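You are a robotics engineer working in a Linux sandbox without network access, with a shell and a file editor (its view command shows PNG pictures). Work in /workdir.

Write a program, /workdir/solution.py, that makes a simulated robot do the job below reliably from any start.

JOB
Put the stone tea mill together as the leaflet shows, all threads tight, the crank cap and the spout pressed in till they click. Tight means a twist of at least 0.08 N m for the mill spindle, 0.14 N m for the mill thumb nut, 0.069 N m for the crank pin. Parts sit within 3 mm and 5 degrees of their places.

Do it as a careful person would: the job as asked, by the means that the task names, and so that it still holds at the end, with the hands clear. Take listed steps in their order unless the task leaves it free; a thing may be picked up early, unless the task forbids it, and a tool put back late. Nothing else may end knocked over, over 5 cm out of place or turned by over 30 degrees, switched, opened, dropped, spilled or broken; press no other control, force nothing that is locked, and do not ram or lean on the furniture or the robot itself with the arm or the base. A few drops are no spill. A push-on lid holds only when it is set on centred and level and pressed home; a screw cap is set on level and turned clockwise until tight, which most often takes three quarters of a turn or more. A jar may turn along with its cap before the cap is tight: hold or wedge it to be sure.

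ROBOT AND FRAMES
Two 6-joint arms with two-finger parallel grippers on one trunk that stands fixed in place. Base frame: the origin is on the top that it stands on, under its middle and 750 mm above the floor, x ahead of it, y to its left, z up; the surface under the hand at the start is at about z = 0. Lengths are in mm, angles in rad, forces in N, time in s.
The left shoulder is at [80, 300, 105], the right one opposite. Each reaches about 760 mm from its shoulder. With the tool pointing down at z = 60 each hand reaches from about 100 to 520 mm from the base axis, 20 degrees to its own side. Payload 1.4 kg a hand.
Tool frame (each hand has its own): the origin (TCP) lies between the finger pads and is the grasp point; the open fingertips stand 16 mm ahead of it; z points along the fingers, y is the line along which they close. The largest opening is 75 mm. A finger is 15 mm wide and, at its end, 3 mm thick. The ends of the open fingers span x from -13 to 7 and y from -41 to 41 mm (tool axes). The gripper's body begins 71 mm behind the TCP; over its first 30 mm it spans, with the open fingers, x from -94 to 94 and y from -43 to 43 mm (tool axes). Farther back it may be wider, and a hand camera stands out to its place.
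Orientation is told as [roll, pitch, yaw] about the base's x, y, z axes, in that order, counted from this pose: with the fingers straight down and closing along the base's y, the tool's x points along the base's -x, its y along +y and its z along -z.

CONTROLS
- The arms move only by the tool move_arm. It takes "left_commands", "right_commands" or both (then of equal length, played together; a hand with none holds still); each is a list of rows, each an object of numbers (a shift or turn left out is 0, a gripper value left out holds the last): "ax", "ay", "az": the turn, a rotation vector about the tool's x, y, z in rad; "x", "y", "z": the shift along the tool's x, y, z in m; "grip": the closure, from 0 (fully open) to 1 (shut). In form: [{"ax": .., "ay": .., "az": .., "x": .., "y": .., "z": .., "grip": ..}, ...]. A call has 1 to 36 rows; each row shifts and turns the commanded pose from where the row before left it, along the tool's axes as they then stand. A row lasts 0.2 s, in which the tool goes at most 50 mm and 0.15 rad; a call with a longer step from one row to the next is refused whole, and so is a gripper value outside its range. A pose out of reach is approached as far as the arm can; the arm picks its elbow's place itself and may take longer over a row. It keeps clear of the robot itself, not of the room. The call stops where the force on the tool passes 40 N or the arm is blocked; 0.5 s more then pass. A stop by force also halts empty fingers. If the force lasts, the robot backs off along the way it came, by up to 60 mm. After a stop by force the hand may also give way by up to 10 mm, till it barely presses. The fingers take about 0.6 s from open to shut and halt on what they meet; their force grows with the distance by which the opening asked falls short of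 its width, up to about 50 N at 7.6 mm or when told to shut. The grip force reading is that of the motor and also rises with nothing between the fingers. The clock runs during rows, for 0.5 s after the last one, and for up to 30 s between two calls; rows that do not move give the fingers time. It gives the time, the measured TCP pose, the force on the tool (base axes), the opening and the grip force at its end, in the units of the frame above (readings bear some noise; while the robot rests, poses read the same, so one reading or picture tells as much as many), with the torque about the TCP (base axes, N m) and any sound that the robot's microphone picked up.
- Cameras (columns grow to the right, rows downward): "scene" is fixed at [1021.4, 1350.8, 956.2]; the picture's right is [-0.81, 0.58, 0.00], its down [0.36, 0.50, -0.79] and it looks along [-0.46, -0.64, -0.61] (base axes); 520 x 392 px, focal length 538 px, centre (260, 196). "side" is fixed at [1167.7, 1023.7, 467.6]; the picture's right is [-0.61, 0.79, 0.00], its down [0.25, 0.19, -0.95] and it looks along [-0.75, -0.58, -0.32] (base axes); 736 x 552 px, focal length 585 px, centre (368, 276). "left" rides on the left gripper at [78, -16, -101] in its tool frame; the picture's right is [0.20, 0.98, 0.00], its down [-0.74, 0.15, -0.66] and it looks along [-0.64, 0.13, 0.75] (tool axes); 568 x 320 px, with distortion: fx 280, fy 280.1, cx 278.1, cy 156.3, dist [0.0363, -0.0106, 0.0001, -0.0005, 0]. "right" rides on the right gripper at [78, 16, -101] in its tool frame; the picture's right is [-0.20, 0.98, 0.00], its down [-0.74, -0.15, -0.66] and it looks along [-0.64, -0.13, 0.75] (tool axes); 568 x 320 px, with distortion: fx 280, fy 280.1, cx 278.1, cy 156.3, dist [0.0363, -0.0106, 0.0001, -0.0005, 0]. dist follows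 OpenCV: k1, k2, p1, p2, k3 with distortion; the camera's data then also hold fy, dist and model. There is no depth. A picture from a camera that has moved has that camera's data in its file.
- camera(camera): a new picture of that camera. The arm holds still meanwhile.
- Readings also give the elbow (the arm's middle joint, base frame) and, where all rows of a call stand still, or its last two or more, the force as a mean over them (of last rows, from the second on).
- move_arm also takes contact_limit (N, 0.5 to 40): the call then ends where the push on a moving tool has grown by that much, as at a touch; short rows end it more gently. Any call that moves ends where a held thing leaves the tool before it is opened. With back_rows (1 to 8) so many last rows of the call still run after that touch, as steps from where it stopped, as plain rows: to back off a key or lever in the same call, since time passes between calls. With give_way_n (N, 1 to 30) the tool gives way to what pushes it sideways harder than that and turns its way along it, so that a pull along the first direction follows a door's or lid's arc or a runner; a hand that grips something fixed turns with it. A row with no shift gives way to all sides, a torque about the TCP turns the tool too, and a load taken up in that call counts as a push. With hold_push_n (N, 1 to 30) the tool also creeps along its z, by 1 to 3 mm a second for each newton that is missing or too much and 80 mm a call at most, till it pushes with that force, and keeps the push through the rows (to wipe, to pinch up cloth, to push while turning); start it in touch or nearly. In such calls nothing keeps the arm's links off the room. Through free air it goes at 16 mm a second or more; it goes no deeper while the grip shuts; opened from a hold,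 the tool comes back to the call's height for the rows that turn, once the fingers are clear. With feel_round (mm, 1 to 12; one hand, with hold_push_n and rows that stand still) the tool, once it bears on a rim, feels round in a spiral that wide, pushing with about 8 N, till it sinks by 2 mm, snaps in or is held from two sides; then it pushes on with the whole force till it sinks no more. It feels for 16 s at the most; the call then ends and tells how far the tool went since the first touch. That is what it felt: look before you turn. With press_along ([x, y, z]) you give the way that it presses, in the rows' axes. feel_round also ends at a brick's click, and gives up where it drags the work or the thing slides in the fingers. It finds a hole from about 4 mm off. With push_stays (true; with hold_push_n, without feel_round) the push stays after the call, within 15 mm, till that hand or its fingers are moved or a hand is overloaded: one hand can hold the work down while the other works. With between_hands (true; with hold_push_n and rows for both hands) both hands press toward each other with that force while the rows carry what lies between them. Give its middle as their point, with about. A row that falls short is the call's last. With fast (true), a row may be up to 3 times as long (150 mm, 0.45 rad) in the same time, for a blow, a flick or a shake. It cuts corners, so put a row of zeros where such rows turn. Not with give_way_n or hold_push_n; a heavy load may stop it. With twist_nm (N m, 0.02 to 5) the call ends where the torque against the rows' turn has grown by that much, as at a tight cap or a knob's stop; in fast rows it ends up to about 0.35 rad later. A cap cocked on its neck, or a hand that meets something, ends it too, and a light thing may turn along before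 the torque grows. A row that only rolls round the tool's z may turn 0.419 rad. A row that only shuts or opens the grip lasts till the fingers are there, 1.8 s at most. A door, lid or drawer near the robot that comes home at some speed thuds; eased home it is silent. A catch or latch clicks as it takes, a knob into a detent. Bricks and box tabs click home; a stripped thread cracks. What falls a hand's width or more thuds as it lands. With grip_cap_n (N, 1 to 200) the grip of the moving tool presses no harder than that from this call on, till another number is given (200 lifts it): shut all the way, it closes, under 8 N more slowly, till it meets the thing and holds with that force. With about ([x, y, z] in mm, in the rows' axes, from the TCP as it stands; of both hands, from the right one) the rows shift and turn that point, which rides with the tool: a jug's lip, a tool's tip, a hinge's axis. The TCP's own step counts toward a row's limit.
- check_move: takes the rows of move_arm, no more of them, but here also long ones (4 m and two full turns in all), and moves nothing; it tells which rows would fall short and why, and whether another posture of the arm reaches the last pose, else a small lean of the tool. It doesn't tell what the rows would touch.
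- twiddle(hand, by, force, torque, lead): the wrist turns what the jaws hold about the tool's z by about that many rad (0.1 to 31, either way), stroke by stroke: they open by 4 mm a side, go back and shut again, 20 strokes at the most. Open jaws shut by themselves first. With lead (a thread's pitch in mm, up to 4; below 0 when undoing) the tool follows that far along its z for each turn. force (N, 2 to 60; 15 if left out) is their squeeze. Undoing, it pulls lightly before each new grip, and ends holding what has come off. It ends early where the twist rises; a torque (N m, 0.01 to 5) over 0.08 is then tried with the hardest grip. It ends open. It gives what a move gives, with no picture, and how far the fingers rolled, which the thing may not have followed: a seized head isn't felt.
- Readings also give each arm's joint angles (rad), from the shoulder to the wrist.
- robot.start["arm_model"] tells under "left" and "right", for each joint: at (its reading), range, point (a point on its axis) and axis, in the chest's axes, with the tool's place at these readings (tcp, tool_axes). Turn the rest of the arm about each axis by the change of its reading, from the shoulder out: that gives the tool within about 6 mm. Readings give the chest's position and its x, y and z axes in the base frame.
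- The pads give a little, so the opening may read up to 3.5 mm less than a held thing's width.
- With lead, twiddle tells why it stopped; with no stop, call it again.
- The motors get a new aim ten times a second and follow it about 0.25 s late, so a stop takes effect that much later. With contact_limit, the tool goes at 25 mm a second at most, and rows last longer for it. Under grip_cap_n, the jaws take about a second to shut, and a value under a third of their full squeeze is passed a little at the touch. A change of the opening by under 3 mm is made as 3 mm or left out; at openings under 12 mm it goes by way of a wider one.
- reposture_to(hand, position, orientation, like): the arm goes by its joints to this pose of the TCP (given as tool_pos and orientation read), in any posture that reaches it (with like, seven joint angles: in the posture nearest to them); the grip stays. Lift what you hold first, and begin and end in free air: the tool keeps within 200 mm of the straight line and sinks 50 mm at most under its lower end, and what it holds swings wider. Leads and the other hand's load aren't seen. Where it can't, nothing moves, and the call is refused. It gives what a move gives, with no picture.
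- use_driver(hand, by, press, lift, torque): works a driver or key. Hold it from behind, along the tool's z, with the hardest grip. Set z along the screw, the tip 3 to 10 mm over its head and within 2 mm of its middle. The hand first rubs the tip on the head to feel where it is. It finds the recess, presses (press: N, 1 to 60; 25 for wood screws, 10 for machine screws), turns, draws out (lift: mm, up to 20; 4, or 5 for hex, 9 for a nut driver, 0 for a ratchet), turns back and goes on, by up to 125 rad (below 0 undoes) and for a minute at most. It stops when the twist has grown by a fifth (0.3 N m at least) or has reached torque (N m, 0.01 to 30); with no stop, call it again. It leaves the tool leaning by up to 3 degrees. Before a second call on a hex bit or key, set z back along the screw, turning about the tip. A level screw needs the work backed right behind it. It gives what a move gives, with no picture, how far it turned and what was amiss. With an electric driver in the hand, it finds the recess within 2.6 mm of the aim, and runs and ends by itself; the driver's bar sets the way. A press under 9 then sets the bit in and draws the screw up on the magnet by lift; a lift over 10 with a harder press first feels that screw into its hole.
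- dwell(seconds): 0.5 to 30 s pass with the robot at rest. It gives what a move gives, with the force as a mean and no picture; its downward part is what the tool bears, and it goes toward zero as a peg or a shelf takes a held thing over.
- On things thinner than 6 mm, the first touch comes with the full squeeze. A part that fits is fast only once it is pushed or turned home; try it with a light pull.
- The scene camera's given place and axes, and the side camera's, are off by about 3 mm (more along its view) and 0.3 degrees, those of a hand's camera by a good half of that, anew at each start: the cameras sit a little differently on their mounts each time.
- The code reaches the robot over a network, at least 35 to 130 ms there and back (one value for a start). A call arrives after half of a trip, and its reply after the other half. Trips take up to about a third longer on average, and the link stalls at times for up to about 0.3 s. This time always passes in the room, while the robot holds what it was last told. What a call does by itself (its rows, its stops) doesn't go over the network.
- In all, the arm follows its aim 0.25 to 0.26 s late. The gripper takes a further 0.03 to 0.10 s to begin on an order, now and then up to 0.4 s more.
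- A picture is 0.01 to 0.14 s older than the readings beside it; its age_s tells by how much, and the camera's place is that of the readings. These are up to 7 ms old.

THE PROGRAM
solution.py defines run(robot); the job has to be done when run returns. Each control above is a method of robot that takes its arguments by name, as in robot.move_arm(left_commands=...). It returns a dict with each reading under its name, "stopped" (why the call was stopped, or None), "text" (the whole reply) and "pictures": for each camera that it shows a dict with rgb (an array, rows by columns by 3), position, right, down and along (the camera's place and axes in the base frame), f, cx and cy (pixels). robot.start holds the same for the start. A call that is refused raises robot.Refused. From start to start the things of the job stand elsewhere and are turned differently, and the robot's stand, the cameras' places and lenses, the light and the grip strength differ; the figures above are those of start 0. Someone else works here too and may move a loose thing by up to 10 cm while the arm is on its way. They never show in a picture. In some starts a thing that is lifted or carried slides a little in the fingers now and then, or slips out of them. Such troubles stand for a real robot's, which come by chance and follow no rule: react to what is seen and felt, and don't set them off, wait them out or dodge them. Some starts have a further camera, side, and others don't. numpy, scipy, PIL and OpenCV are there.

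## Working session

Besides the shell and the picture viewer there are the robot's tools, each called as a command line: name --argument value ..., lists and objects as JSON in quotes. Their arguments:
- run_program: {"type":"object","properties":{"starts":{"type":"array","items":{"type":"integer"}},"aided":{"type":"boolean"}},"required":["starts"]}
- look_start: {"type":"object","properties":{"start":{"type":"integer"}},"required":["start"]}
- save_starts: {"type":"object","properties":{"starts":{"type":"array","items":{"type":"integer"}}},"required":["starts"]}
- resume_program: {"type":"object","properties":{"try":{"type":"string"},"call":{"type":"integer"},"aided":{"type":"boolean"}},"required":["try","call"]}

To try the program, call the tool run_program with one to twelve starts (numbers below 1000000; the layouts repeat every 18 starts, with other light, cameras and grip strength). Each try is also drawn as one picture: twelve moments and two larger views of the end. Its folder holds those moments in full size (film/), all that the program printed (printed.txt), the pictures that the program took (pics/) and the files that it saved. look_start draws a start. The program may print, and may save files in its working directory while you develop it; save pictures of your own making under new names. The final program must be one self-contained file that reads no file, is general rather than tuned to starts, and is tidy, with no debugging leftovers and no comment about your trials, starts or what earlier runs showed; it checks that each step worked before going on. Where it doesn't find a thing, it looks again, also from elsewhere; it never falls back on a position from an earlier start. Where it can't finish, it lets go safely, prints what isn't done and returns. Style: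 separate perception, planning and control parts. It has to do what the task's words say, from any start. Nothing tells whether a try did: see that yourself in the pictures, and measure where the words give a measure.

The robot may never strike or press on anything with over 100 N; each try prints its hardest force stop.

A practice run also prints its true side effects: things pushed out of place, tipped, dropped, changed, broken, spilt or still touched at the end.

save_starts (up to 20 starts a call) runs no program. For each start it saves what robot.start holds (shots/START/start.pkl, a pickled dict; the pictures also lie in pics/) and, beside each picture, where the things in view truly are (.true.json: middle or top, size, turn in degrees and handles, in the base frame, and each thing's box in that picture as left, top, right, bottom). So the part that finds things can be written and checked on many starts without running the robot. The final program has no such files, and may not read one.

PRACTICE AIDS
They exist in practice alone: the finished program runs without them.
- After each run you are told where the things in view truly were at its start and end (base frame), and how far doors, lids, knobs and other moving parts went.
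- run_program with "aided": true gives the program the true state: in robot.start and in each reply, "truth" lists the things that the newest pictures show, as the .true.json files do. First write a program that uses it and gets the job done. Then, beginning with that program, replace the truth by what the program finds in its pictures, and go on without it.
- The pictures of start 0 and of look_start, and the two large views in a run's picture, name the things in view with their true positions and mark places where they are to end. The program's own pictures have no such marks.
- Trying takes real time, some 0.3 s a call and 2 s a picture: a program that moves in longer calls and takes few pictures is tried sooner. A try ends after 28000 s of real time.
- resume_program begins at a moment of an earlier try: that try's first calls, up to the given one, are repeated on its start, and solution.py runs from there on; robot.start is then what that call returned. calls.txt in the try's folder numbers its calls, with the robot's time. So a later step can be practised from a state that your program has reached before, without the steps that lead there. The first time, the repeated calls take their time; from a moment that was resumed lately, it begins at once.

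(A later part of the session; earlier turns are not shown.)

```bash
cd /workdir; cat src/00_head.py src/10_geometry.py src/20_models.py
```

```text
"""Assemble the stone tea mill in the leaflet's order.

Perception fits edge models of the parts to the pictures and keeps one Kalman estimate of all poses and
of the arms' own errors. Planning picks an arm, a lean and a clear path for each step. Control moves,
feels and checks. Lengths are in mm, angles in rad, forces in N.
"""
import itertools
import re
from collections import Counter
from contextlib import contextmanager, suppress
from dataclasses import dataclass
from functools import cached_property, partial

import cv2
import numpy as np
from scipy.spatial import ConvexHull, Delaunay
from scipy.spatial.transform import Rotation

UP = np.array([0.0, 0.0, 1.0])
DOWN = np.diag([-1.0, 1.0, -1.0])
DEG = np.pi / 180


class Trouble(Exception):
    """A step did not go as it should. Its weight tells how much of the patience with that step it uses up."""

    weight = 1.0


class Blocked(Trouble):
    """An arm could not make a move."""

    weight = 0.6


class Jammed(Trouble):
    """A held part did not go on."""

    weight = 1.5


class Stuck(Trouble):
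    """No plan was found."""


class Missing(Trouble):
    """A thing was searched for in vain."""

    weight = 4.0


@contextmanager
def reckoning():
    """A computation that breaks down on odd data is a trouble like any other."""
    try:
        yield
    except (ArithmeticError, LookupError, ValueError, cv2.error) as error:
        raise Trouble(f"a computation failed: {error!r}") from error
# ======================================================================================================
# Geometry
# ======================================================================================================

def turn(vector):
    return Rotation.from_rotvec(np.asarray(vector, float)).as_matrix()


def turn_vector(matrix):
    return Rotation.from_matrix(matrix).as_rotvec()


def pose(axes=None, place=(0, 0, 0)):
    result = np.eye(4)
    result[:3, 3] = place
    if axes is not None:
        result[:3, :3] = axes
    return result


def shift(x=0.0, y=0.0, z=0.0):
    return pose(None, (x, y, z))


def upright(x=0.0, y=0.0, z=0.0, yaw=0.0):
    return pose(turn(UP * yaw), (x, y, z))


def nudge(twist):
    return pose(turn(twist[3:]), twist[:3])


def rigid(frame):
    """The pose cleared of the rounding errors that pile up in products."""
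    return pose(turn(turn_vector(frame[:3, :3])), frame[:3, 3])


def inverse(frame):
    return pose(frame[:3, :3].T, -frame[:3, :3].T @ frame[:3, 3])


def carry(frame, points):
    return np.asarray(points, float) @ frame[:3, :3].T + frame[:3, 3]


def adjoint(frame):
    """The matrix that takes a twist (shift, turn) in this frame to one about the base's origin."""
    axes = frame[:3, :3]
    return np.block([[axes, np.cross(frame[:3, 3], axes.T).T], [np.zeros((3, 3)), axes]])


def blend(start, end, share):
    axes = turn(share * turn_vector(end[:3, :3] @ start[:3, :3].T)) @ start[:3, :3]
    return pose(axes, start[:3, 3] + share * (end[:3, 3] - start[:3, 3]))


def separation(start, end):
    """The distance and the angle between two poses."""
    return (np.linalg.norm(end[:3, 3] - start[:3, 3]),
            np.linalg.norm(turn_vector(start[:3, :3].T @ end[:3, :3])))


def straight(start, end, step=30.0, angle=0.12):
    """Poses along the straight way from start (left out) to end."""
    length, swing = separation(start, end)
    count = int(max(1, np.ceil(length / step), np.ceil(swing / angle)))
    return [blend(start, end, k / count) for k in range(1, count + 1)]


def yaw_of(frame):
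    return np.arctan2(frame[1, 0] - frame[0, 1], frame[0, 0] + frame[1, 1])


def tilt_of(frame):
    return np.arccos(np.clip(frame[2, 2], -1, 1))


def wrap(angle):
    return (angle + np.pi) % (2 * np.pi) - np.pi


def unit(vectors):
    return vectors / (np.linalg.norm(vectors, axis=-1, keepdims=True) + 1e-12)


def line_points(start, end, step):
    """Points spread along a line, with its direction at each."""
    count = max(1, int(np.linalg.norm(end - start) / step + 0.37))
    shares = (np.arange(count) + 0.5) / count
    return start + shares[:, None] * (end - start), np.tile(unit(end - start), (count, 1))


def ball_round(points):
    """The middle and the radius of a ball that holds the points."""
    middle = (points.min(0) + points.max(0)) / 2
    return middle, np.linalg.norm(points - middle, axis=1).max()


def laid(points, tip):
    """The pose in which a body, tipped by a rotation vector, lies on the origin."""
    tipped = points @ turn(tip).T
    return pose(turn(tip), np.r_[-ball_round(tipped)[0][:2], -tipped[:, 2].min()])


class Lathe:
    """A turned solid, given by its (radius, height) profile from the foot up the outside.

    rings and sides pick the profile's corners and stretches that show as edges, tints overrides the colour
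    of single stretches, and gap leaves out the rings' sector around +x.
    """

    def __init__(self, colour, profile, rings=None, sides=None, at=(0, 0), gap=0.0, tints=None, shiny=False):
        self.profile = np.array(profile, float)
        self.at = np.array([*at, 0.0])
        self.gap, self.shiny = gap, shiny
        steps = np.diff(self.profile, axis=0)
        self.rising = np.flatnonzero(steps[:, 1] > 0)
        self.rings = np.flatnonzero(self.profile[:, 0] > 0) if rings is None else rings
        self.sides = self.rising if sides is None else sides
        shade = np.where(steps[:, 1] < 0, 0.3, 0.55)
        light = shade + (1 - shade) * np.maximum(-unit(steps)[:, 0], 0)
        self.colours = light[:, None] * np.array(colour, float)
        for index, tint in (tints or {}).items():
            self.colours[index] = tint
        angles = np.arange(8) * np.pi / 4
        self.corners = np.vstack([np.c_[r * np.cos(angles), r * np.sin(angles), np.full(8, z)]
                                  for r, z in self.profile if r > 0]) + self.at
        self.middle, self.size = ball_round(self.corners)

    def curves(self, eye, step):
        """The edges as seen from eye, each as points and tangents."""
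        for radius, height in self.profile[self.rings]:
            count = max(12, int(2 * np.pi * radius / step))
            angles = (np.arange(count) + 0.5) * 2 * np.pi / count - np.pi
            angles = angles[np.abs(angles) >= self.gap]
            cos, sin = np.cos(angles), np.sin(angles)
            yield np.c_[radius * cos, radius * sin, height + 0 * cos] + self.at, np.c_[-sin, cos, 0 * cos]
        x, y, z = eye - self.at
        for index in self.sides:
            (r0, z0), (r1, z1) = self.profile[index:index + 2]
            cosine = (r0 - (r1 - r0) / (z1 - z0) * (z0 - z)) / max(np.hypot(x, y), 1e-6)
            if abs(cosine) < 0.98:
                for angle in np.arctan2(y, x) + np.arccos(cosine) * np.array([1, -1]):
                    out = np.array([np.cos(angle), np.sin(angle), 0])
                    yield line_points(self.at + r0 * out + z0 * UP, self.at + r1 * out + z1 * UP, step)

    def hit(self, eye, rays):
        """How far along each ray the surface is met, and its colour there."""
        x, y, z = eye - self.at
        rise = np.where(np.abs(rays[:, 2]) < 1e-9, 1e-9, rays[:, 2])
        flat, mixed, square = rays[:, 0] ** 2 + rays[:, 1] ** 2, x * rays[:, 0] + y * rays[:, 1], x * x + y * y
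        reach = np.full((len(self.profile) - 1, len(rays)), np.inf)
        for index, ((r0, z0), (r1, z1)) in enumerate(zip(self.profile, self.profile[1:])):
            if z0 == z1:
                t = (z0 - z) / rise
                r2 = square + t * (2 * mixed + t * flat)
                reach[index] = np.where((t > 0) & ((r2 - r0 * r0) * (r2 - r1 * r1) <= 0), t, np.inf)
                continue
            slope = (r1 - r0) / (z1 - z0)
            radius = r0 + slope * (z - z0)
            a, b = flat - (slope * rise) ** 2, mixed - radius * slope * rise
            a = np.where(np.abs(a) < 1e-9, 1e-9, a)
            disc = b * b - a * (square - radius ** 2)
            root = np.sqrt(np.maximum(disc, 0))
            for t in ((-b - root) / a, (-b + root) / a):
                height = z + t * rise
                met = (disc > 0) & (t > 0) & ((height - z0) * (height - z1) <= 0)
                reach[index] = np.where(met, np.minimum(reach[index], t), reach[index])
        return reach.min(0), self.colours[reach.argmin(0)]

    def distance(self, points):
        """How far each point lies outside the solid's envelope."""
        radial = np.hypot(points[..., 0] - self.at[0], points[..., 1] - self.at[1])
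        result = np.full(radial.shape, np.inf)
        for index in self.rising:
            (r0, z0), (r1, z1) = self.profile[index:index + 2]
            out, over = radial - max(r0, r1), np.maximum(z0 - points[..., 2], points[..., 2] - z1)
            result = np.minimum(result, np.where((out > 0) & (over > 0), np.hypot(out, over),
                                                 np.maximum(out, over)))
        return result


class Hull:
    """A convex solid, given by its corners; lines picks the pairs of them that show as edges."""

    shiny = False

    def __init__(self, colour, corners, lines=()):
        self.corners, self.lines = np.array(corners, float), lines
        self.middle, self.size = ball_round(self.corners)
        self.planes = np.unique(np.round(ConvexHull(self.corners).equations, 6), axis=0)
        self.colours = (0.55 + 0.45 * np.maximum(self.planes[:, 2], 0))[:, None] * np.array(colour, float)

    def curves(self, eye, step):
        return (line_points(self.corners[a], self.corners[b], step) for a, b in self.lines)

    def hit(self, eye, rays):
        facing = rays @ self.planes[:, :3].T
        facing = np.where(np.abs(facing) < 1e-9, 1e-9, facing)
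        t = -(self.planes[:, :3] @ eye + self.planes[:, 3]) / facing
        entries = np.where(facing < 0, t, -np.inf)
        entry, leave = entries.max(1), np.where(facing > 0, t, np.inf).min(1)
        return np.where((entry < leave) & (entry > 0), entry, np.inf), self.colours[entries.argmax(1)]

    def distance(self, points):
        return (points @ self.planes[:, :3].T + self.planes[:, 3]).max(-1)


TOP_LINES = ((4, 5), (5, 6), (6, 7), (7, 4))


def box(colour, xs, ys, zs, lines=TOP_LINES):
    outline = ((xs[0], ys[0]), (xs[1], ys[0]), (xs[1], ys[1]), (xs[0], ys[1]))
    return Hull(colour, [(x, y, z) for z in zs for x, y in outline], lines)
# ======================================================================================================
# What the things look like. Each stands on its origin; the mill's origin is under its axis, +x to the bowl.
# ======================================================================================================

STONE, WOOD, BRASS, STEEL = (165, 172, 178), (225, 180, 120), (215, 170, 55), (200, 203, 210)
COPPER, CLAY, ROSEWOOD, CHINA = (205, 105, 50), (175, 105, 90), (150, 80, 70), (205, 208, 200)
BAMBOO, BLACK, PAPER, TABLE = (200, 185, 105), (30, 30, 33), (225, 225, 220), (75, 68, 58)
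GLINT = (235, 238, 242)
SPOUT = "bamboo spout"


def spout_wall(side):
    outline = ((-32.5, 0), (32.5, 0), (32.5, 4), (13.7, 18), (-32.5, 18))
    return Hull(BAMBOO, [(x, side * y, z) for y in (8, 11) for x, z in outline],
                ((2, 3), (3, 4), (4, 0), (5, 6), (6, 7), (7, 8), (8, 9), (9, 5), (4, 9)))


SHAPES = {
    "mill base": [
        box(WOOD, (-85, 165), (-82, 82), (0, 17.4)),
        Lathe(STONE, [(52, 17.4), (52, 56), (77.5, 62.5), (77.5, 79.6), (70.1, 79.6), (67.4, 68.2), (47.8, 68.2)],
              rings=[0, 2, 3, 4, 5, 6], sides=[0, 2], gap=0.3, tints={5: (130, 135, 140)}),
        Lathe(STONE, [(47.8, 68.2), (47.8, 100), (0, 100)], rings=[1]),
        Lathe(STEEL, [(1.85, 100), (1.85, 110.2), (0, 110.2)], rings=[1], tints={1: (225, 228, 235)}, shiny=True),
        Lathe((175, 135, 85), [(21.3, 17.45), (0, 17.45)], at=(124, 0)),
        box(STONE, (77.5, 87.7), (-13.6, 13.6), (55, 63.3), TOP_LINES[:3])],
    "peg board": [box(WOOD, (-62.3, 62.3), (-97.2, 97.2), (0, 10))],
    "mill spindle": [
        Lathe(STEEL, [(6.85, 0), (6.85, 45), (3, 45), (3, 59.3), (0, 59.3)], rings=[0, 1, 3],
              tints={0: (140, 115, 85), 2: (125, 128, 135)}, shiny=True)],
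    "brass sleeve": [
        Lathe(BRASS, [(10.75, 0), (10.75, 39.8), (7.6, 39.8), (7.6, 0)], rings=[0, 1, 2],
              tints={0: (170, 105, 25), 2: (60, 30, 8)}, shiny=True)],
    "runner stone": [
        Lathe(STONE, [(48, 0), (48, 29.1), (46.3, 31.1), (21.3, 31.1)], rings=[0, 1]),
        Lathe(BRASS, [(21.3, 31.1), (21.3, 46), (16.65, 46), (16.65, 31.1), (11.3, 31.1), (11.3, 46), (8.2, 46),
                      (8.2, 0)], rings=[0, 1, 2, 5, 6], sides=[0],
              tints={0: (130, 110, 45), 2: (40, 30, 8), 3: (40, 30, 8), 4: (60, 48, 15), 6: (40, 30, 8)})],
    "crank": [
        box(WOOD, (-93, -47), (-11.7, 11.7), (8.7, 24),
            ((4, 5), (6, 7), (7, 4), (0, 1), (2, 3), (3, 0), (0, 4), (3, 7))),
        Lathe(STEEL, [(1.9, 24), (1.9, 35), (0, 35)], rings=[1], at=(-80.6, 0), tints={1: (235, 238, 245)},
              shiny=True)],
    "mill thumb nut": [
        Lathe(BRASS, [(8.7, 0), (8.7, 5.1), (13, 5.1), (13, 16.3), (11.1, 17), (0, 17)], rings=[0, 2, 3], sides=[0, 2],
              tints=dict(enumerate([(160, 100, 20)] * 3 + [(215, 175, 60)] * 2)))],
    "crank pin": [
        Lathe(STEEL, [(9, 0), (9, 12.3), (5.9, 12.3), (5.9, 56.1), (3, 56.1), (3, 65.1), (0, 65.1)],
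              tints={0: (140, 115, 85), 2: (140, 115, 85), 4: (130, 115, 100)}, shiny=True)],
    "crank grip": [
        Lathe(ROSEWOOD, [(11.8, 0), (11.8, 44), (6.4, 44), (6.4, 0)], rings=[0, 1, 2], tints={2: (35, 18, 15)})],
    "crank cap": [
        Lathe(BLACK, [(9.8, 0), (9.8, 10.6), (8.5, 13.6), (5.1, 15.4), (0, 16)], tints=dict.fromkeys(range(4), BLACK))],
    "copper hopper": [
        Lathe(COPPER, [(25.4, 0), (25.4, 14.3), (30, 30.8), (30, 50), (26.6, 50), (22.6, 0)], rings=[0, 3, 4],
              tints={4: (55, 18, 6)})],
    "hopper lid": [
        Lathe(CLAY, [(26, 0), (26, 7), (30, 7), (30, 12.5), (8, 14.4), (8, 21), (9.8, 21), (9.8, 31), (8.3, 33.2),
                     (0, 33.2)], rings=[2, 3, 4, 7, 8], sides=[2, 4, 6])],
    "powder bowl": [
        Lathe(CHINA, [(19.3, 0), (19.3, 8), (23.5, 9), (27.3, 15.5), (29, 23), (29, 34), (25.6, 34), (25, 18), (17, 9),
                      (0, 9)], rings=[0, 2, 3, 4, 5, 6], sides=[0, 2, 3, 4],
              tints={6: (130, 132, 125), 7: (140, 142, 135), 8: (150, 152, 145)})],
    "powder sieve": [
        Lathe(STEEL, [(24, 0), (24, 6), (29, 6), (29, 18), (26.1, 18), (26.1, 9), (21, 9), (21, 3), (0, 3)],
              rings=[2, 3, 4], sides=[2], tints={0: (60, 60, 62), 2: (70, 68, 68), 4: (130, 133, 140)}, shiny=True)],
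    SPOUT: [spout_wall(1), spout_wall(-1), box((165, 150, 85), (-32.5, 32.5), (-8, 8), (0, 4.3), ((5, 6), (7, 4)))],
    "paper cup": [Lathe(PAPER, [(30, 0), (46.2, 147.5), (45, 147.5), (28, 6), (0, 6)], rings=[0, 1],
                        tints={2: (165, 165, 158)})],
    "leaflet": [Hull(PAPER, [(x, y + back, z) for back in (0, 3) for x, y, z in
                             ((-210.5, -96.5, 4), (210.5, -96.5, 4), (210.5, 53, 266), (-210.5, 53, 266))],
                     ((0, 1), (1, 2), (2, 3), (3, 0)))],
}

# The patch by which a thing is spotted: its colour in the pictures, its middle and its radius.
# A core is a smaller patch of another colour within it.
PATCHES = {
    "leaflet": ((195, 203, 205), (0, -25, 130), 110), "mill base": ((205, 178, 135), (105, 0, 17), 55),
    "peg board": ((205, 178, 135), (0, 0, 10), 60), "runner stone": ((172, 182, 192), (0, 0, 36), 48),
    "paper cup": ((160, 168, 165), (0, 0, 100), 38), "copper hopper": ((72, 35, 14), (0, 0, 33), 25),
    "hopper lid": ((170, 123, 109), (0, 0, 14), 25), "powder bowl": ((165, 176, 177), (0, 0, 25), 24),
    "powder sieve": ((150, 164, 176), (0, 0, 13), 24), SPOUT: ((160, 153, 110), (0, 0, 10), 11),
    "mill spindle": ((148, 128, 98), (0, 0, 25), 7), "brass sleeve": ((155, 115, 55), (0, 0, 22), 10),
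    "mill thumb nut": ((215, 196, 116), (0, 0, 12), 10), "crank pin": ((157, 140, 113), (0, 0, 28), 7),
    "crank grip": ((115, 78, 60), (0, 0, 24), 11), "crank cap": ((70, 72, 75), (0, 0, 9), 8)}
CORES = {"runner stone": ((170, 156, 97), 19)}
SHAPES["other paper cup"], PATCHES["other paper cup"] = SHAPES["paper cup"], PATCHES["paper cup"]

BYSTANDERS = ("leaflet", "paper cup", "other paper cup")
TURNED = ("leaflet", "mill base", "peg board", "runner stone", SPOUT)
# The ways in which parts can lie once they have fallen: the turn in degrees, the patch's colour, and the shape that
# shows where it differs. Lying steel mirrors the table and leaves only a bright band; rosewood differs only in hue.
FALLS = {
    "mill spindle": [((0, 90, 0), (200, 205, 212), [
        Lathe(STEEL, [(4, 0), (4, 45), (2.2, 45), (2.2, 59.3), (0, 59.3)], rings=[0, 1, 3],
              tints=dict(enumerate([GLINT] + [(125, 128, 135)] * 3)))])],
    "brass sleeve": [((0, 90, 0), (205, 185, 100), None)],
    "mill thumb nut": [((0, 90, 0), (190, 170, 100), None), ((0, 180, 0), (238, 222, 150), [
        Lathe(BRASS, [(0, 9), (4.2, 9), (4.2, 0), (8.7, 0), (8.7, 5.1), (11.3, 5.1), (12.6, 7), (12.6, 17)],
              rings=[2, 3, 5, 7], sides=[], tints={2: (255, 245, 190), 4: (240, 220, 130), 5: (160, 100, 20)})])],
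    "crank pin": [((0, 94, 0), (200, 205, 212), [
        Lathe(STEEL, [(5.3, 0), (5.3, 12), (3.5, 12), (3.5, 56), (2.1, 56), (2.1, 65), (0, 65)], rings=[0, 5],
              tints=dict.fromkeys(range(6), GLINT))])],
    "crank grip": [((0, 90, 0), (175, 115, 97), [
        Lathe(ROSEWOOD, [(11.8, 0), (11.8, 44), (0, 44)], tints=dict.fromkeys(range(2), (92, 50, 64)))])],
    "crank cap": [((0, 90, 0), (42, 42, 43), None), ((0, 180, 0), (55, 56, 58), [
        Lathe(BLACK, [(0, 8), (3.5, 8), (3.5, 0), (9.8, 0), (9.8, 10.6), (8.5, 13.6), (5.1, 16)], rings=[2, 3, 4, 5],
              sides=[3, 4], tints=dict(enumerate([(8, 8, 9)] * 2 + [(60, 60, 64)] + [BLACK] * 3)))])],
    "copper hopper": [((0, 82, 0), (210, 145, 92), None)],
    SPOUT: [((90, 0, 0), (154, 136, 84), None), ((-90, 0, 0), (154, 136, 84), None), ((180, 0, 0), (175, 165, 115), [
        Hull(BAMBOO, spout_wall(1).corners[5:].tolist() + spout_wall(-1).corners[5:].tolist(),
             [(k + first, (k + 1) % 5 + first) for k in range(5) for first in (0, 5)] + [(0, 5), (1, 6)])])]}
PEGS = {"brass sleeve": (34, 68, 10), "crank grip": (34, 0, 10), "crank cap": (34, -68, 10),
        "mill spindle": (-34, 68, 10), "crank pin": (-34, 0, 10), "mill thumb nut": (-34, -68, 10)}

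# A finger's sections from the tip back, in the tool's frame: z, the span in x, the thickness.
FINGER = np.array([(15.2, -4.3, 6.3, 2.4), (12, -7.7, 7.2, 2.6), (-2, -19.4, 7.1, 5.2), (-12, -26.1, 7.1, 6.9),
                   (-30, -38.7, 7.7, 13.8), (-52, -88, 7.2, 23.5), (-62, -88, 7.2, 23.5)])
FULL_GAP = 75.0


def robot_feet(bases):
    """The shapes and places of what the robot's pole and its arms stand on."""
    foot = [box(BLACK, (-39, 39), (-111, 111), (0, 59)), Lathe(BLACK, [(60, 0), (60, 140), (0, 140)])]
    return [([Lathe(BLACK, [(42, 0), (42, 94), (0, 94)])], np.zeros(3))] + [(foot, np.r_[base, 0]) for base in bases]


def finger_shape(gap):
    """The open fingers as their own camera sees them."""
    def section(side, z, back, front, thickness):
        return [(x, side * (gap / 2 + y), z) for x, y in ((back, 0), (front, 0), (front, thickness), (back, 1))]

    return [Hull(BLACK, section(side, *FINGER[k]) + section(side, *FINGER[k + 1]),
                 [(2, 6)] + [(0, 4)] * (k < 4) + [(0, 1), (1, 2)] * (k == 0))
            for side in (1, -1) for k in range(5)]


def hand_shape(gap, margin=1.5):
    """What the hand hides from its own camera."""
    def section(side, z, back, front, thickness):
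        return [(x, side * (gap / 2 + y), z + margin) for x in (back - margin, front + margin)
                for y in (-margin, thickness + margin)]

    return [box(BLACK, (-90, 22), (-70, 70), (-90, -61), ())] + [
        Hull(BLACK, section(side, *near) + section(side, *far))
        for side in (1, -1) for near, far in zip(FINGER[[0, 1, 3, 4, 5]], FINGER[[1, 3, 4, 5, 6]])]


def hand_spheres(gap, mount):
    """The room that a hand takes up, as rows of x, y, z and radius in the tool's frame."""
    camera = mount @ shift(z=-13)
    spheres = [(*camera[:3, 3], 15), (58, 0, -114, 12), (38, 0, -117, 12), (15, 0, -120, 16)]
    spheres += [(*carry(camera, corner), 7) for corner in itertools.product((-7.5, 7.5), repeat=3)]
    spheres += [(x, y, -80, 24) for x in (-72, -44, -14) for y in (-40, 0, 40)]
    spheres += [(-44, 0, z, 40) for z in (-115, -145)]
    for z in (15.2, 9, 2, -6, -14, -22, -30, -41, -52):
        back, front, thickness = (np.interp(-z, -FINGER[:, 0], column) for column in FINGER.T[1:])
        spheres += [(x, side * (gap / 2 + y), z, -3 * (z > 5)) for side in (1, -1) for y in (0, thickness)
                    for x in np.linspace(back, front, 2 + int((front - back) / 18))]
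    return np.array(spheres, float)
```

```bash
cd /workdir; cat src/25_kinematics.py; sed -n 1,330p src/30_perception.py
```

```text
class Kinematics:
    """One arm's joints: a turn about the vertical, three pitch joints, the wrist's yaw and the roll."""

    def __init__(self, start, side):
        model = start["arm_model"][side]
        used = [i for i, axis in enumerate(model["axis"]) if np.linalg.norm(axis) > 0.5]
        chest = np.array(start["chest position"], float)
        self.rest = np.array(model["at"], float)[used]
        self.low, self.high = np.array(model["range"], float)[used].T
        self.points = np.array(model["point"], float)[used] + chest
        self.axes = unit(np.array(model["axis"], float)[used])
        self.tool = pose(Rotation.from_matrix(np.array(model["tool_axes"]).T).as_matrix(), model["tcp"] + chest)
        self.base = self.points[0, :2]
        self.level = np.r_[0, self.rest[1:4], np.pi / 2, 0]
        self.level[3] -= turn_vector(self.forward(self.level)[0][:3, :3] @ DOWN)[1]
        tool, points, axes = self.forward(self.level)
        self.signs = np.sign(axes[range(6), (2, 1, 1, 1, 0, 2)])
        wrist = np.array([points[5, 0], points[5, 1], points[4, 2]])
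        self.wrist = carry(inverse(tool), wrist)
        plane = [complex(p[0] - self.base[0], p[2]) for p in (*points[1:4], wrist)]
        self.shoulder, self.links = plane[0], np.diff(plane)

    def forward(self, angles):
        """The tool's pose, and a point on each joint's axis with its direction."""
        frame, points, axes = np.eye(4), [], []
        for point, axis, swing in zip(self.points, self.axes, turn(self.axes * (angles - self.rest)[:, None])):
            points.append(carry(frame, point))
            axes.append(frame[:3, :3] @ axis)
            frame = frame @ pose(swing, point - swing @ point)
        return frame @ self.tool, np.array(points), np.array(axes)

    def solve(self, tools):
        """The joint angles for one pose or many, and how far the elbow is from its limits (below 0: beyond)."""
        x, y, z = np.moveaxis(tools[..., :3, :3] @ self.wrist + tools[..., :3, 3] - (*self.base, 0), -1, 0)
        heading = np.arctan2(y, x)
        m, cos, sin = tools[..., :3, :3] @ DOWN, np.cos(heading)[..., None], np.sin(heading)[..., None]
        ahead, aside = cos * m[..., 0, :] + sin * m[..., 1, :], cos * m[..., 1, :] - sin * m[..., 0, :]
        pitch, yaw = np.arctan2(ahead[..., 2], m[..., 2, 2]), -np.arcsin(np.clip(aside[..., 2], -1, 1))
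        roll = np.arctan2(aside[..., 0], aside[..., 1])
        upper, fore, neck = self.links
        span = np.hypot(x, y) + 1j * z - neck * np.exp(-1j * pitch) - self.shoulder
        cosine = (abs(span) ** 2 - abs(upper) ** 2 - abs(fore) ** 2) / (2 * abs(upper) * abs(fore))
        elbow = np.angle(fore / upper) + np.arccos(np.clip(cosine, -1, 1))
        shoulder = -np.angle(span / (upper + fore * np.exp(-1j * elbow)))
        swings = np.stack([heading, shoulder, elbow, pitch - shoulder - elbow, yaw, roll], -1)
        return self.level + self.signs * swings, 3 * (1 - abs(cosine))

    def margin(self, angles):
        return np.minimum(angles - self.low, self.high - angles).min(-1)

    def spheres(self, angles):
        """The room that the links and the wrist's motor take up at each row of angles, as x, y, z and radius."""
        swings = (angles - self.level) * self.signs
        bends = np.exp(-1j * np.cumsum(swings[:, 1:4], axis=1))
        joints = self.shoulder + np.c_[np.zeros(len(angles)), np.cumsum(self.links * bends, axis=1)]
        shares = [(0.25, 0.5, 0.75, 1)] * 2 + [(0.5, 1, 1 + 0.72j)]
        plane = np.hstack([joints[:, [k]] + shares[k] * (joints[:, [k + 1]] - joints[:, [k]]) for k in range(3)])
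        return np.stack([self.base[0] + plane.real * np.cos(swings[:, :1]),
                         self.base[1] + plane.real * np.sin(swings[:, :1]), plane.imag, 0 * plane.imag + 50], -1)
# ======================================================================================================
# Perception
# ======================================================================================================

class Filter:
    """One Gaussian over all that is uncertain: the arms' errors, the cameras' mounts, the things' poses."""

    def __init__(self):
        self.mean, self.cov = np.zeros(0), np.zeros((0, 0))

    def add(self, sigmas):
        block = slice(len(self.mean), len(self.mean) + len(sigmas))
        self.mean, self.cov = np.pad(self.mean, (0, len(sigmas))), np.pad(self.cov, (0, len(sigmas)))
        self.renew(block, sigmas)
        return block

    def renew(self, block, sigmas, rows=None):
        """Start a block anew, as the given combination of the present errors plus noise."""
        rows = np.zeros((len(sigmas), len(self.mean))) if rows is None else rows
        shared = rows @ self.cov
        self.mean[block] = 0
        self.cov[block, :], self.cov[:, block] = shared, shared.T
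        self.cov[block, block] = shared @ rows.T + np.diag(np.square(sigmas))

    def loosen(self, block, sigmas, keep=1.0):
        """Let a block fade by the factor keep and take on noise."""
        keep = np.broadcast_to(keep, len(sigmas))
        self.mean[block] *= keep
        self.cov[block, :] *= keep[:, None]
        self.cov[:, block] *= keep
        self.cov[block, block] += np.diag(np.square(sigmas))


def spread(across, along, tilt, yaw):
    """The sigmas of a pose's six errors."""
    return np.array([across, across, along, tilt, tilt, yaw], float)


class Frame:
    """Something with an uncertain pose, which rides on its parent (None: the table)."""

    def __init__(self, estimate):
        self.estimate, self.block = estimate, estimate.add(np.zeros(6))
        self.parent, self.nominal = None, None

    @property
    def local(self):
        return self.nominal @ nudge(self.estimate.mean[self.block])

    @property
    def pose(self):
        return self.local if self.parent is None else self.parent.pose @ self.local

    def slopes(self):
        """How the pose moves with each entry of the filter, as twists about the base's origin."""
        rows = np.zeros((6, len(self.estimate.mean))) if self.parent is None else self.parent.slopes()
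        rows[:, self.block] += adjoint(self.pose)
        return rows

    def put(self, parent, local, sigmas):
        self.parent, self.nominal = parent, rigid(local)
        self.estimate.renew(self.block, sigmas)

    def hand_to(self, parent, sigmas):
        """Ride on another parent from now on, keeping what is known."""
        here, rows = self.pose, self.slopes() - (0 if parent is None else parent.slopes())
        self.parent, self.nominal = parent, rigid(here if parent is None else inverse(parent.pose) @ here)
        self.estimate.renew(self.block, sigmas, adjoint(inverse(here)) @ rows)

    def loosen(self, sigmas, about=None, twist=None):
        """Allow for a chance move, and make a guessed one, along the own axes or those of a frame given in
        the parent's."""
        about = np.eye(4) if about is None else inverse(self.local) @ about
        root = adjoint(about) * sigmas
        self.estimate.cov[self.block, self.block] += root @ root.T
        if twist is not None:
            self.nominal = rigid(self.local @ about @ nudge(twist) @ inverse(about))
            self.estimate.mean[self.block] = 0

    def rides_on(self, other):
        """Whether it rides on another frame, or on any of a class of them."""
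        return (other in (self.parent, type(self.parent))
                or isinstance(self.parent, Frame) and self.parent.rides_on(other))


class Thing(Frame):
    """A rigid thing. One that is lost keeps its last pose, as an obstacle, until it is found again. Its haunts
    are the places on other things that are made for it, as pairs of a thing and a pose on it. Its rests are the
    ways in which it can lie on the origin, the upright one first. Its anchor is where a hand or a peg last had it."""

    LOST, SIGHTED, SURE = range(3)

    def __init__(self, estimate, name, shape):
        super().__init__(estimate)
        self.name, self.shape, self.trust = name, shape, Thing.LOST
        self.anchor, self.haunts = None, []
        self.corners = np.vstack([solid.corners for solid in shape])
        self.middle, self.size = ball_round(self.corners)
        self.outline = self.corners[ConvexHull(self.corners).vertices]
        self.rests = [np.eye(4)] + [laid(self.corners, np.array(fall[0]) * DEG) for fall in FALLS.get(name, ())]

    @property
    def known(self):
        return self.nominal is not None and (not isinstance(self.parent, Thing) or self.parent.known)

    @property
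    def lost(self):
        return self.trust == Thing.LOST or isinstance(self.parent, Thing) and self.parent.lost

    @property
    def rest(self):
        return max(self.rests, key=lambda rest: rest[2, :3] @ self.pose[2, :3])

    @property
    def fallen(self):
        return self.rest is not self.rests[0]

    def put(self, parent, local, sigmas):
        if isinstance(self.parent, Tool):
            self.anchor = self.pose[:3, 3]
        super().put(parent, local, sigmas)

    def nearness(self, places):
        """How plausible (0 to 1) each place is for it, seeing where its anchor is."""
        return 1 if self.anchor is None else 1 / (1 + (((places - self.anchor)[..., :2] / 250) ** 2).sum(-1) ** 2)

    def _fall(self, rest):
        return FALLS[self.name][np.argmax([rest is one for one in self.rests[1:]])]

    def patch(self, rest):
        """The colour, the middle and the radius of the patch by which it is spotted when it lies in this way."""
        colour, middle, radius = PATCHES[self.name]
        return (colour, middle, radius) if rest is self.rests[0] else (self._fall(rest)[1], self.middle, radius)

    def looks(self, rest):
        """The shape that it shows when it lies in this way."""
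        return self.shape if rest is self.rests[0] else self._fall(rest)[2] or self.shape

    def turns(self, rest):
        """Whether its turn about the vertical matters when it lies in this way."""
        return self.name in TURNED or abs(rest[2, 2]) < 0.5

    def stir(self, across, along=0.0, yaw=0.0, swing=0.0):
        """Allow for a chance move on what it lies on, after a guessed swing about the vertical."""
        level = shift(*carry(self.local @ inverse(self.rest), (0, 0, 0)))
        self.loosen(spread(across, along, 0, yaw * self.turns(self.rest)), level, np.r_[[0] * 5, swing])

    def lay(self, frame, across, yaw):
        """Take it to lie at about this pose, by itself."""
        self.put(None, frame, spread(0.3, 0.3, 0.002, 0))
        self.stir(across, 0, yaw)

    def settle(self):
        """Take it to have come to rest on the table, below where it is."""
        if self.name not in TURNED:
            self.loosen(np.zeros(6), twist=np.r_[[0] * 5, np.arctan2(*-self.pose[2, 1::-1])])
        ground = self.pose @ inverse(self.rest)
        self.lay(upright(*ground[:2, 3], 0, yaw_of(ground)) @ self.rest, 2.5 + 10 * tilt_of(ground), 0.03)

    def distance(self, points):
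        """How far each point lies outside the thing."""
        local = carry(inverse(self.pose), points)
        return np.min([solid.distance(local) for solid in self.shape], 0)


class Tool:
    """Where a hand truly is: its reading, put right by the joints' offsets, sag and play, and the stand."""

    PLAY = np.array([0.002, 0.0015, 0.0015, 0.0015, 0.002, 0.003])
    parent = None

    def __init__(self, estimate, kinematics, reading):
        self.estimate, self.kinematics = estimate, kinematics
        self.stand = estimate.add(spread(5, 5, 0.008, 0.008))
        self.joints = estimate.add([0.03] * 6 + [0.02] * 3 + [0.006] * 3)
        self.play = estimate.add(self.PLAY)
        self.reading, self.angles = reading, kinematics.solve(reading)[0]
        self.load = 0.0

    def read(self, reading):
        angles = self.kinematics.solve(reading)[0]
        keep = 0.95 * np.exp(-np.abs(angles - self.angles) / 0.04)
        self.estimate.loosen(self.play, self.PLAY * np.sqrt(1 - keep ** 2), keep)
        self.reading, self.angles = reading, angles

    def _layout(self, angles):
        """The joints' twists, and how each joint's error follows from the filter's entries."""
        tool, points, axes = self.kinematics.forward(angles)
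        levers = np.cross(tool[:3, 3] - points, -UP)
        sag = np.diag((levers * axes).sum(1) / 400)[:, 1:4]
        return tool, np.c_[np.cross(points, axes), axes].T, np.c_[np.eye(6), sag, sag * self.load / 6]

    def _error(self, angles):
        tool, _, mix = self._layout(angles)
        mean = self.estimate.mean
        bent = self.kinematics.forward(angles + mix @ mean[self.joints] + mean[self.play])[0]
        base = shift(*self.kinematics.base)
        return base @ nudge(mean[self.stand]) @ inverse(base) @ bent @ inverse(tool)

    @property
    def pose(self):
        return self._error(self.angles) @ self.reading

    def slopes(self):
        _, twists, mix = self._layout(self.angles)
        rows = np.zeros((6, len(self.estimate.mean)))
        rows[:, self.stand] = adjoint(shift(*self.kinematics.base))
        rows[:, self.joints], rows[:, self.play] = twists @ mix, twists
        return rows

    def angles_for(self, true_poses):
        """The true joint angles for many poses, and by how much their readings stay within the ranges."""
        mean, base = self.estimate.mean, shift(*self.kinematics.base)
        angles, stretch = self.kinematics.solve(base @ nudge(-mean[self.stand]) @ inverse(base) @ true_poses)
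        readings = angles - mean[self.joints][:6] - np.r_[0, 0.7 * mean[self.joints][6:9], 0, 0]
        return angles, np.minimum(stretch, self.kinematics.margin(readings))

    def reading_for(self, true_pose, rounds=3):
        """What the readings will be when the hand is truly at this pose."""
        reading = true_pose
        for _ in range(rounds):
            reading = inverse(self._error(self.kinematics.solve(reading)[0])) @ true_pose
        return reading


def picture_pose(picture):
    axes = np.array([picture["right"], picture["down"], picture["along"]], float).T
    return pose(Rotation.from_matrix(axes).as_matrix(), picture["position"])


class View:
    """A picture with its lens, the camera's frame and the hand in front of it, if any."""

    def __init__(self, picture, camera, hand=None):
        self.rgb = picture["rgb"]
        self.image = cv2.GaussianBlur(self.rgb.astype(np.float32), (0, 0), 0.7)
        self.size = np.array(self.rgb.shape[1::-1])
        self.focal = np.array([picture["f"], picture.get("fy", picture["f"])], float)
        self.centre = np.array([picture["cx"], picture["cy"]]) - 0.5
        self.lens = np.array(picture.get("dist", np.zeros(5)), float)
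        self.camera, self.hand = camera, hand
        self._gradients = {}

    @cached_property
    def clear(self):
        """Which pixels the hand leaves free."""
        pixels = np.mgrid[2:self.size[1]:4, 2:self.size[0]:4][::-1]
        hidden = np.zeros(pixels.shape[1:], np.uint8)
        if self.hand:
            mount = self.camera.local
            rays = self.rays(pixels.reshape(2, -1).T) @ mount[:3, :3].T
            hidden[:] = np.isfinite(cast([(self.hand, np.eye(4))], mount[:3, 3], rays)[0]).reshape(hidden.shape)
        return cv2.resize(cv2.dilate(hidden, np.ones((3, 3))), tuple(self.size), interpolation=cv2.INTER_NEAREST) == 0

    def pixels(self, camera, points):
        """Where points of the room show, with the camera at this pose."""
        return self.project((points - camera[:3, 3]) @ camera[:3, :3])

    def covers(self, camera, points, margin=3):
        """Which points of the room lie in the picture and not behind the hand."""
        pixels = self.pixels(camera, points)
        x, y = np.moveaxis(pixels.clip(0, self.size - 1).astype(int), -1, 0)
        return ((points - camera[:3, 3]) @ camera[:3, 2] > 50) & self.inside(pixels, margin) & self.clear[y, x]

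    def sharpness(self, camera, points):
        """How many pixels a level millimetre spans at each point, with the camera at this pose; 0 where unseen."""
        rays = points - camera[:3, 3]
        length = np.linalg.norm(rays, axis=1)
        steepness = np.maximum(-rays[:, 2] / length - 0.3, 0) / 0.7
        return self.focal[0] / length * np.sqrt(steepness) * self.covers(camera, points, 22)

    def gradients(self, level):
        """The colour gradients along x and y of the picture halved so many times."""
        if level not in self._gradients:
            image = self.image
            for _ in range(level):
                image = cv2.pyrDown(image)
            self._gradients[level] = [cv2.Sobel(image, cv2.CV_32F, *order, scale=1 / 8) for order in ((1, 0), (0, 1))]
        return self._gradients[level]

    def project(self, points):
        """The pixels of points given in the camera's frame."""
        x, y = np.moveaxis(points[..., :2] / np.maximum(points[..., 2:], 1.0), -1, 0)
        k1, k2, p1, p2, k3 = self.lens
        r2 = np.minimum(x * x + y * y, 2.5)
        gain = 1 + r2 * (k1 + r2 * (k2 + r2 * k3))
        bent = x * gain + 2 * p1 * x * y + p2 * (r2 + 2 * x * x), y * gain + p1 * (r2 + 2 * y * y) + 2 * p2 * x * y
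        return np.stack(bent, -1) * self.focal + self.centre

    def rays(self, pixels):
        """The directions of pixels in the camera's frame."""
        matrix = np.array([[self.focal[0], 0, self.centre[0]], [0, self.focal[1], self.centre[1]], [0, 0, 1]])
        flat = cv2.undistortPoints(np.array(pixels, float).reshape(-1, 1, 2), matrix, self.lens)[:, 0]
        return np.c_[flat, np.ones(len(flat))]

    def inside(self, pixels, margin=3):
        return ((pixels > margin) & (pixels < self.size - 1 - margin)).all(-1)

    def read(self, pixels):
        """The colours at a 2-D array of pixels."""
        pixels = pixels.astype(np.float32)
        return cv2.remap(self.image, pixels[..., 0], pixels[..., 1], cv2.INTER_LINEAR,
                         borderMode=cv2.BORDER_REPLICATE)


def cast(bodies, eye, rays):
    """For each ray: how far it gets among the (shape, pose) bodies, the colour it meets and the body's number."""
    reach, owner = np.full(len(rays), np.inf), np.full(len(rays), -1)
    colour, squares = np.tile(np.array(TABLE, float), (len(rays), 1)), (rays ** 2).sum(1)
    for number, (shape, frame) in enumerate(bodies):
        local_eye, local_rays = carry(inverse(frame), eye), rays @ frame[:3, :3]
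        for solid in shape:
            apart = solid.middle - local_eye
            near = np.flatnonzero(apart @ apart - (local_rays @ apart) ** 2 / squares < solid.size ** 2)
            if len(near):
                t, met = solid.hit(local_eye, local_rays[near])
                nearer = t < reach[near]
                near = near[nearer]
                reach[near], colour[near], owner[near] = t[nearer], met[nearer], number
    return reach, colour, owner


class Edges:
    """The points at which a shape should show edges in a view, and the step in colour expected at each."""

    def __init__(self, view, camera, shape, frame, bodies, mask=None, spacing=5.0):
        """bodies holds all that stands in the view, the shape too; mask is a body that only hides."""
        eye, to_camera = camera[:3, 3], inverse(camera)
        step = spacing * max(np.linalg.norm(frame[:3, 3] - eye), 100) / view.focal[0]
        step = min(step, max(step / 2, max(solid.size for solid in shape) / 10))
```

```bash
cd /workdir; sed -n 331,600p src/30_perception.py
```

```text
        local_eye = carry(inverse(frame), eye)
        curves = [(*curve, solid.shiny) for solid in shape for curve in solid.curves(local_eye, step)]
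        counts = [len(curve[0]) for curve in curves]
        points = carry(frame, np.vstack([curve[0] for curve in curves]))
        seen = carry(to_camera, points)
        pixels = view.project(seen)
        index = np.flatnonzero((seen[:, 2] > 20) & view.inside(pixels))
        points, pixels = points[index], pixels[index]
        tangents = np.vstack([curve[1] for curve in curves])[index] @ frame[:3, :3].T

        rays = points - eye
        length = np.linalg.norm(rays, axis=1, keepdims=True)
        across = unit(np.cross(rays, tangents))
        aside = across * 1.2 * length / view.focal[0]
        bodies = bodies + ([mask] if mask else [])
        reach, colour, owner = cast(bodies, eye, np.vstack([rays, rays + aside, rays - aside]))
        reach, colour, owner = reach.reshape(3, -1), np.sqrt(colour).reshape(3, -1, 3), owner.reshape(3, -1)
        change = colour[1] - colour[2]
        good = (reach[0] > 1 - 2 / length[:, 0]) & (np.linalg.norm(change, axis=1) > 1)
        if mask:
            good &= (owner != len(bodies) - 1).all(0)

        normals = unit(view.project(carry(to_camera, points + 0.5 * tangents)) - pixels) @ [[0, 1], [-1, 0]]
        scale = ((view.project(carry(to_camera, points + 0.1 * across)) - pixels) * normals).sum(1)[:, None] / 0.1
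        pull = across * np.abs(scale)
        self.points, self.pixels, self.normals = points[good], pixels[good], (normals * np.sign(scale))[good]
        self.slopes = np.c_[pull, np.cross(points, pull)][good]
        self.change = unit(change)[good]
        self.curve = np.repeat(np.arange(len(curves)), counts)[index][good]
        shiny = np.repeat([curve[2] for curve in curves], counts)[index]
        self.doubt = np.maximum(0.5 * shiny, 0.25 * (owner[1] != owner[2]))[good]

    def __len__(self):
        return len(self.pixels)

    def measure(self, view, sigma, offset=(0, 0)):
        """How far along its normal each edge truly lies, and how clearly it shows (0 to 1)."""
        half = np.ceil(min(2.5 * sigma + 1, 10))
        steps = np.arange(-half - 1, half + 1.01, 0.5)
        line = (self.pixels + offset)[:, None] + steps[:, None] * self.normals[:, None]
        along = (self.normals @ [[0, 1], [-1, 0]])[:, None]
        colours = sum(view.read(line + a * along) for a in (-1.2, 0, 1.2)) / 3
        change = colours[:, 2:] - colours[:, :-2]
        agreed, size = np.einsum("nmc,nc->nm", change, self.change), np.linalg.norm(change, axis=2)
        strength = np.maximum(np.where(agreed > 0, (agreed + size) / 2, 0), size * self.doubt[:, None])
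        before, middle, after = strength[:, :-2], strength[:, 1:-1], strength[:, 2:]
        peaks = np.where((middle > before) & (middle >= after) & (middle > 3), middle, 0)
        places = steps[2:-2] + 0.25 * (before - after) / np.minimum(before - 2 * middle + after, -1e-6) * (peaks > 0)
        best = np.arange(len(self)), (np.tanh(peaks / 25) / (1 + (places / (2 * sigma)) ** 2)).argmax(1)
        return places[best], np.tanh(peaks[best] / 15)

    def matched(self, view):
        """Which edges show where they are drawn."""
        misses, clarity = self.measure(view, 0.45)
        return (clarity > 0) & (np.abs(misses) < 0.9)

    def hold(self, matched, moves):
        """The share of matched edges among those that tell against a move, for the mix of moves (columns of
        twists) for which it is least. A mere line or a ring says nothing of a slide or a turn along itself."""
        slopes = self.slopes @ moves / np.linalg.norm(self.slopes[:, :3], axis=1, keepdims=True)
        whole = slopes.T @ slopes + 0.5 * np.eye(slopes.shape[1])
        return np.linalg.eigvals(np.linalg.solve(whole, slopes[matched].T @ slopes[matched])).real.min()

    def information(self, misses, weights):
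        """The normal equations for the shape's twist; each curve may lie a little off as a whole."""
        weighted = self.slopes * weights[:, None]
        matrix, vector = weighted.T @ self.slopes, weighted.T @ misses
        for curve in np.unique(self.curve):
            own = self.curve == curve
            total, slope = weights[own].sum() + 1 / 0.25 ** 2, weighted[own].sum(0)
            matrix -= np.outer(slope, slope) / total
            vector -= slope * (weights[own] @ misses[own]) / total
        return matrix, vector

    def scores(self, view, radius, most=120, level=0):
        """How well the edges match the (halved) picture at each shift of up to radius of its pixels."""
        gradients = view.gradients(level)
        total = np.zeros((2 * radius + 1, 2 * radius + 1), np.float32)
        chosen = np.linspace(0, len(self) - 1, min(most, len(self))).astype(int)
        for i in chosen:
            low = np.round(self.pixels[i] / 2 ** level).astype(int) - radius
            (x0, y0), (x1, y1) = np.maximum(low, 0), np.minimum(low + 2 * radius + 1, gradients[0].shape[1::-1])
            gx, gy = (g[y0:y1, x0:x1] @ self.change[i].astype(np.float32) for g in gradients)
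            nx, ny = self.normals[i].tolist()
            across = nx * gx + ny * gy
            strength = np.maximum(across, -self.doubt[i] * across) - np.abs(ny * gx - nx * gy)
            total[y0 - low[1]:y1 - low[1], x0 - low[0]:x1 - low[0]] += np.tanh(np.maximum(strength, 0) / 8)
        return total / len(chosen)


class Scene:
    """The things on the table, and their fitting to pictures."""

    FLOOR = spread(0.1, 0.1, 0.002, 0.002)

    def __init__(self):
        self.estimate = Filter()
        self.things = {name: Thing(self.estimate, name, shape) for name, shape in SHAPES.items()}
        self["crank"].put(self["runner stone"], np.eye(4), np.zeros(6))
        for name, place in PEGS.items():
            self[name].haunts.append((self["peg board"], shift(*place)))
            self[name].put(*self[name].haunts[0], spread(0.4, 0.1, 0.005, 0))
        for name in ("crank", *PEGS):
            self[name].trust = Thing.SURE

    def __getitem__(self, name):
        return self.things[name]

    @property
    def known(self):
        return [thing for thing in self.things.values() if thing.known]

    @property
    def found(self):
        return [thing for thing in self.things.values() if not thing.lost]

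    def family(self, thing):
        """A thing and all that rides on it."""
        return [thing] + [other for other in self.things.values() if other.rides_on(thing) and other.trust]

    def forget_unsure(self):
        """Stop making room for bystanders that no picture has borne out."""
        for name in BYSTANDERS:
            if self[name].trust < Thing.SURE:
                self[name].nominal, self[name].trust = None, Thing.LOST

    @property
    def state(self):
        frames = [(thing, thing.parent, thing.nominal, thing.trust) for thing in self.things.values()]
        return self.estimate.mean.copy(), self.estimate.cov.copy(), frames

    @state.setter
    def state(self, state):
        self.estimate.mean, self.estimate.cov = state[0].copy(), state[1].copy()
        for thing, *values in state[2]:
            thing.parent, thing.nominal, thing.trust = values

    def in_view(self, view):
        to_camera, things = inverse(view.camera.pose), []
        slopes = view.size / 2 / view.focal
        for thing in self.found:
            seen = carry(to_camera @ thing.pose, thing.middle)
            if np.all(np.abs(seen[:2]) - slopes * seen[2] < thing.size * np.hypot(1, slopes)):
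                things.append(thing)
        return things

    def open_to(self, eye, points, but=(), tolerance=25):
        """Which points no thing hides from the eye."""
        rays = points - eye
        reach = cast([(thing.shape, thing.pose) for thing in self.found if thing not in but], eye, rays)[0]
        return reach > 1 - tolerance / np.linalg.norm(rays, axis=1)

    def ground(self, places):
        """The height of what lies at each place, and which thing that is (None: the table)."""
        eye, things = 1e5 * UP, [thing for thing in self.found if not thing.rides_on(Tool)]
        reach, _, owner = cast([(thing.shape, thing.pose) for thing in things], eye, places * (1, 1, 0) - eye)
        return eye[2] * (1 - np.minimum(reach, 1)), [(things + [None])[number] for number in owner]

    def edges(self, view, things, spacing=5.0):
        camera = view.camera.pose
        bodies = {thing: (thing.looks(thing.rest), thing.pose) for thing in self.in_view(view) + things}
        mask = view.hand and (view.hand, view.camera.parent.pose)
        return {thing: Edges(view, camera, *bodies[thing], list(bodies.values()), mask, spacing) for thing in things}

    def observe(self, view, things, least=0.4, near=False):
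        """Fit things to a picture. Return the share of matched edges of those that showed enough of them;
        the estimate takes in only the things whose share is at least as asked. near: they lie within a few
        pixels of where they are drawn."""
        estimate, shares = self.estimate, {}
        prior = estimate.mean.copy()
        edges = {thing: e for thing, e in self.edges(view, things).items() if len(e) >= 12}
        starts = {thing: (np.zeros(2), 2.5) if near else self._first_guess(view, thing, e)
                  for thing, e in edges.items()}
        while edges:
            cov, found = self._fit(view, edges, starts, prior)
            shares.update(found)
            worst = min(found, key=found.get)
            if found[worst] >= least:
                estimate.cov = cov
                break
            estimate.mean = prior.copy()
            del edges[worst]
        return shares

    def choose(self, view, things, guesses, least):
        """Fit things as they are, and unless that fits well also after each guess at how they moved. A fit's
        share is lessened by its guess's handicap and by how unlikely a shift it took. Keep the best fit if its
        share is at least as asked, and return that share; 1 if the picture doesn't show them."""
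        before = best = self.state
        top, block = 0.0, things[0].block
        for handicap, guess in [(0, None), *guesses]:
            if top + handicap < 0.9:
                if guess:
                    guess()
                mean, cov, _ = self.state
                share = np.mean(list(self.observe(view, things, 0).values()) or [0 if guess else 1])
                moved = (self.estimate.mean - mean)[block]
                share -= handicap + 0.02 * np.clip(moved @ np.linalg.pinv(cov[block, block], 1e-9) @ moved - 4, 0, 12)
                if share > top:
                    top, best = share, self.state
                self.state = before
        if top >= least:
            self.state = best
        return top

    def _first_guess(self, view, thing, edges):
        """A thing's likely shift in the picture, and how many pixels its edges may be off from there."""
        slopes = edges.slopes @ (thing.slopes() - view.camera.slopes())
        sigma = np.sqrt(np.percentile(((slopes @ self.estimate.cov) * slopes).sum(1), 85))
        if sigma < 2:
            return np.zeros(2), max(sigma, 0.8)
        radius = int(min(3 * sigma, 70))
        scores = cv2.GaussianBlur(edges.scores(view, radius), (0, 0), 1.0 if sigma < 8 else 1.5)
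        grid = np.mgrid[-radius:radius + 1, -radius:radius + 1]
        scores *= 1 - 0.02 * (grid ** 2).sum(0) / sigma ** 2
        best = np.unravel_index(scores.argmax(), scores.shape)
        return np.array(best[::-1], float) - radius, min(1 + sigma / 5, 3.0)

    def _fit(self, view, edges, starts, prior):
        """An iterated Kalman update. It moves the mean and returns the new covariance and the shares."""
        estimate, things = self.estimate, list(edges)
        rounds = 6 if max(sigma for _, sigma in starts.values()) > 1.5 else 4
        for step in range(rounds):
            edges = self.edges(view, things) if step else edges
            size, shares = 6 * len(things), {}
            matrix, floor, vector = np.zeros((size, size)), np.zeros((size, size)), np.zeros(size)
            for number, thing in enumerate(things):
                offset, sigma = starts[thing]
                offset, sigma = offset * (step == 0), sigma * (0.45 / sigma) ** (step / (rounds - 1))
                if len(edges[thing]) < 6:
                    shares[thing] = 0.0
                    continue
                misses, clarity = edges[thing].measure(view, sigma, offset)
                weights = clarity / (sigma ** 2 + misses ** 2)
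                own = slice(6 * number, 6 * number + 6)
                matrix[own, own], vector[own] = edges[thing].information(misses + edges[thing].normals @ offset,
                                                                         weights)
                root = adjoint(thing.pose) * self.FLOOR
                floor[own, own] = root @ root.T
                shares[thing] = float(np.mean((clarity > 0) & (np.abs(misses) < 0.9)))
            camera = view.camera.slopes()
            rows = np.vstack([thing.slopes() - camera for thing in things])
            shared = estimate.cov @ rows.T
            gain = shared @ np.linalg.inv(np.eye(size) + matrix @ (rows @ shared + floor))
            estimate.mean = prior + gain @ (vector + matrix @ rows @ (estimate.mean - prior))
        cov = estimate.cov - gain @ matrix @ shared.T
        return (cov + cov.T) / 2, shares
```

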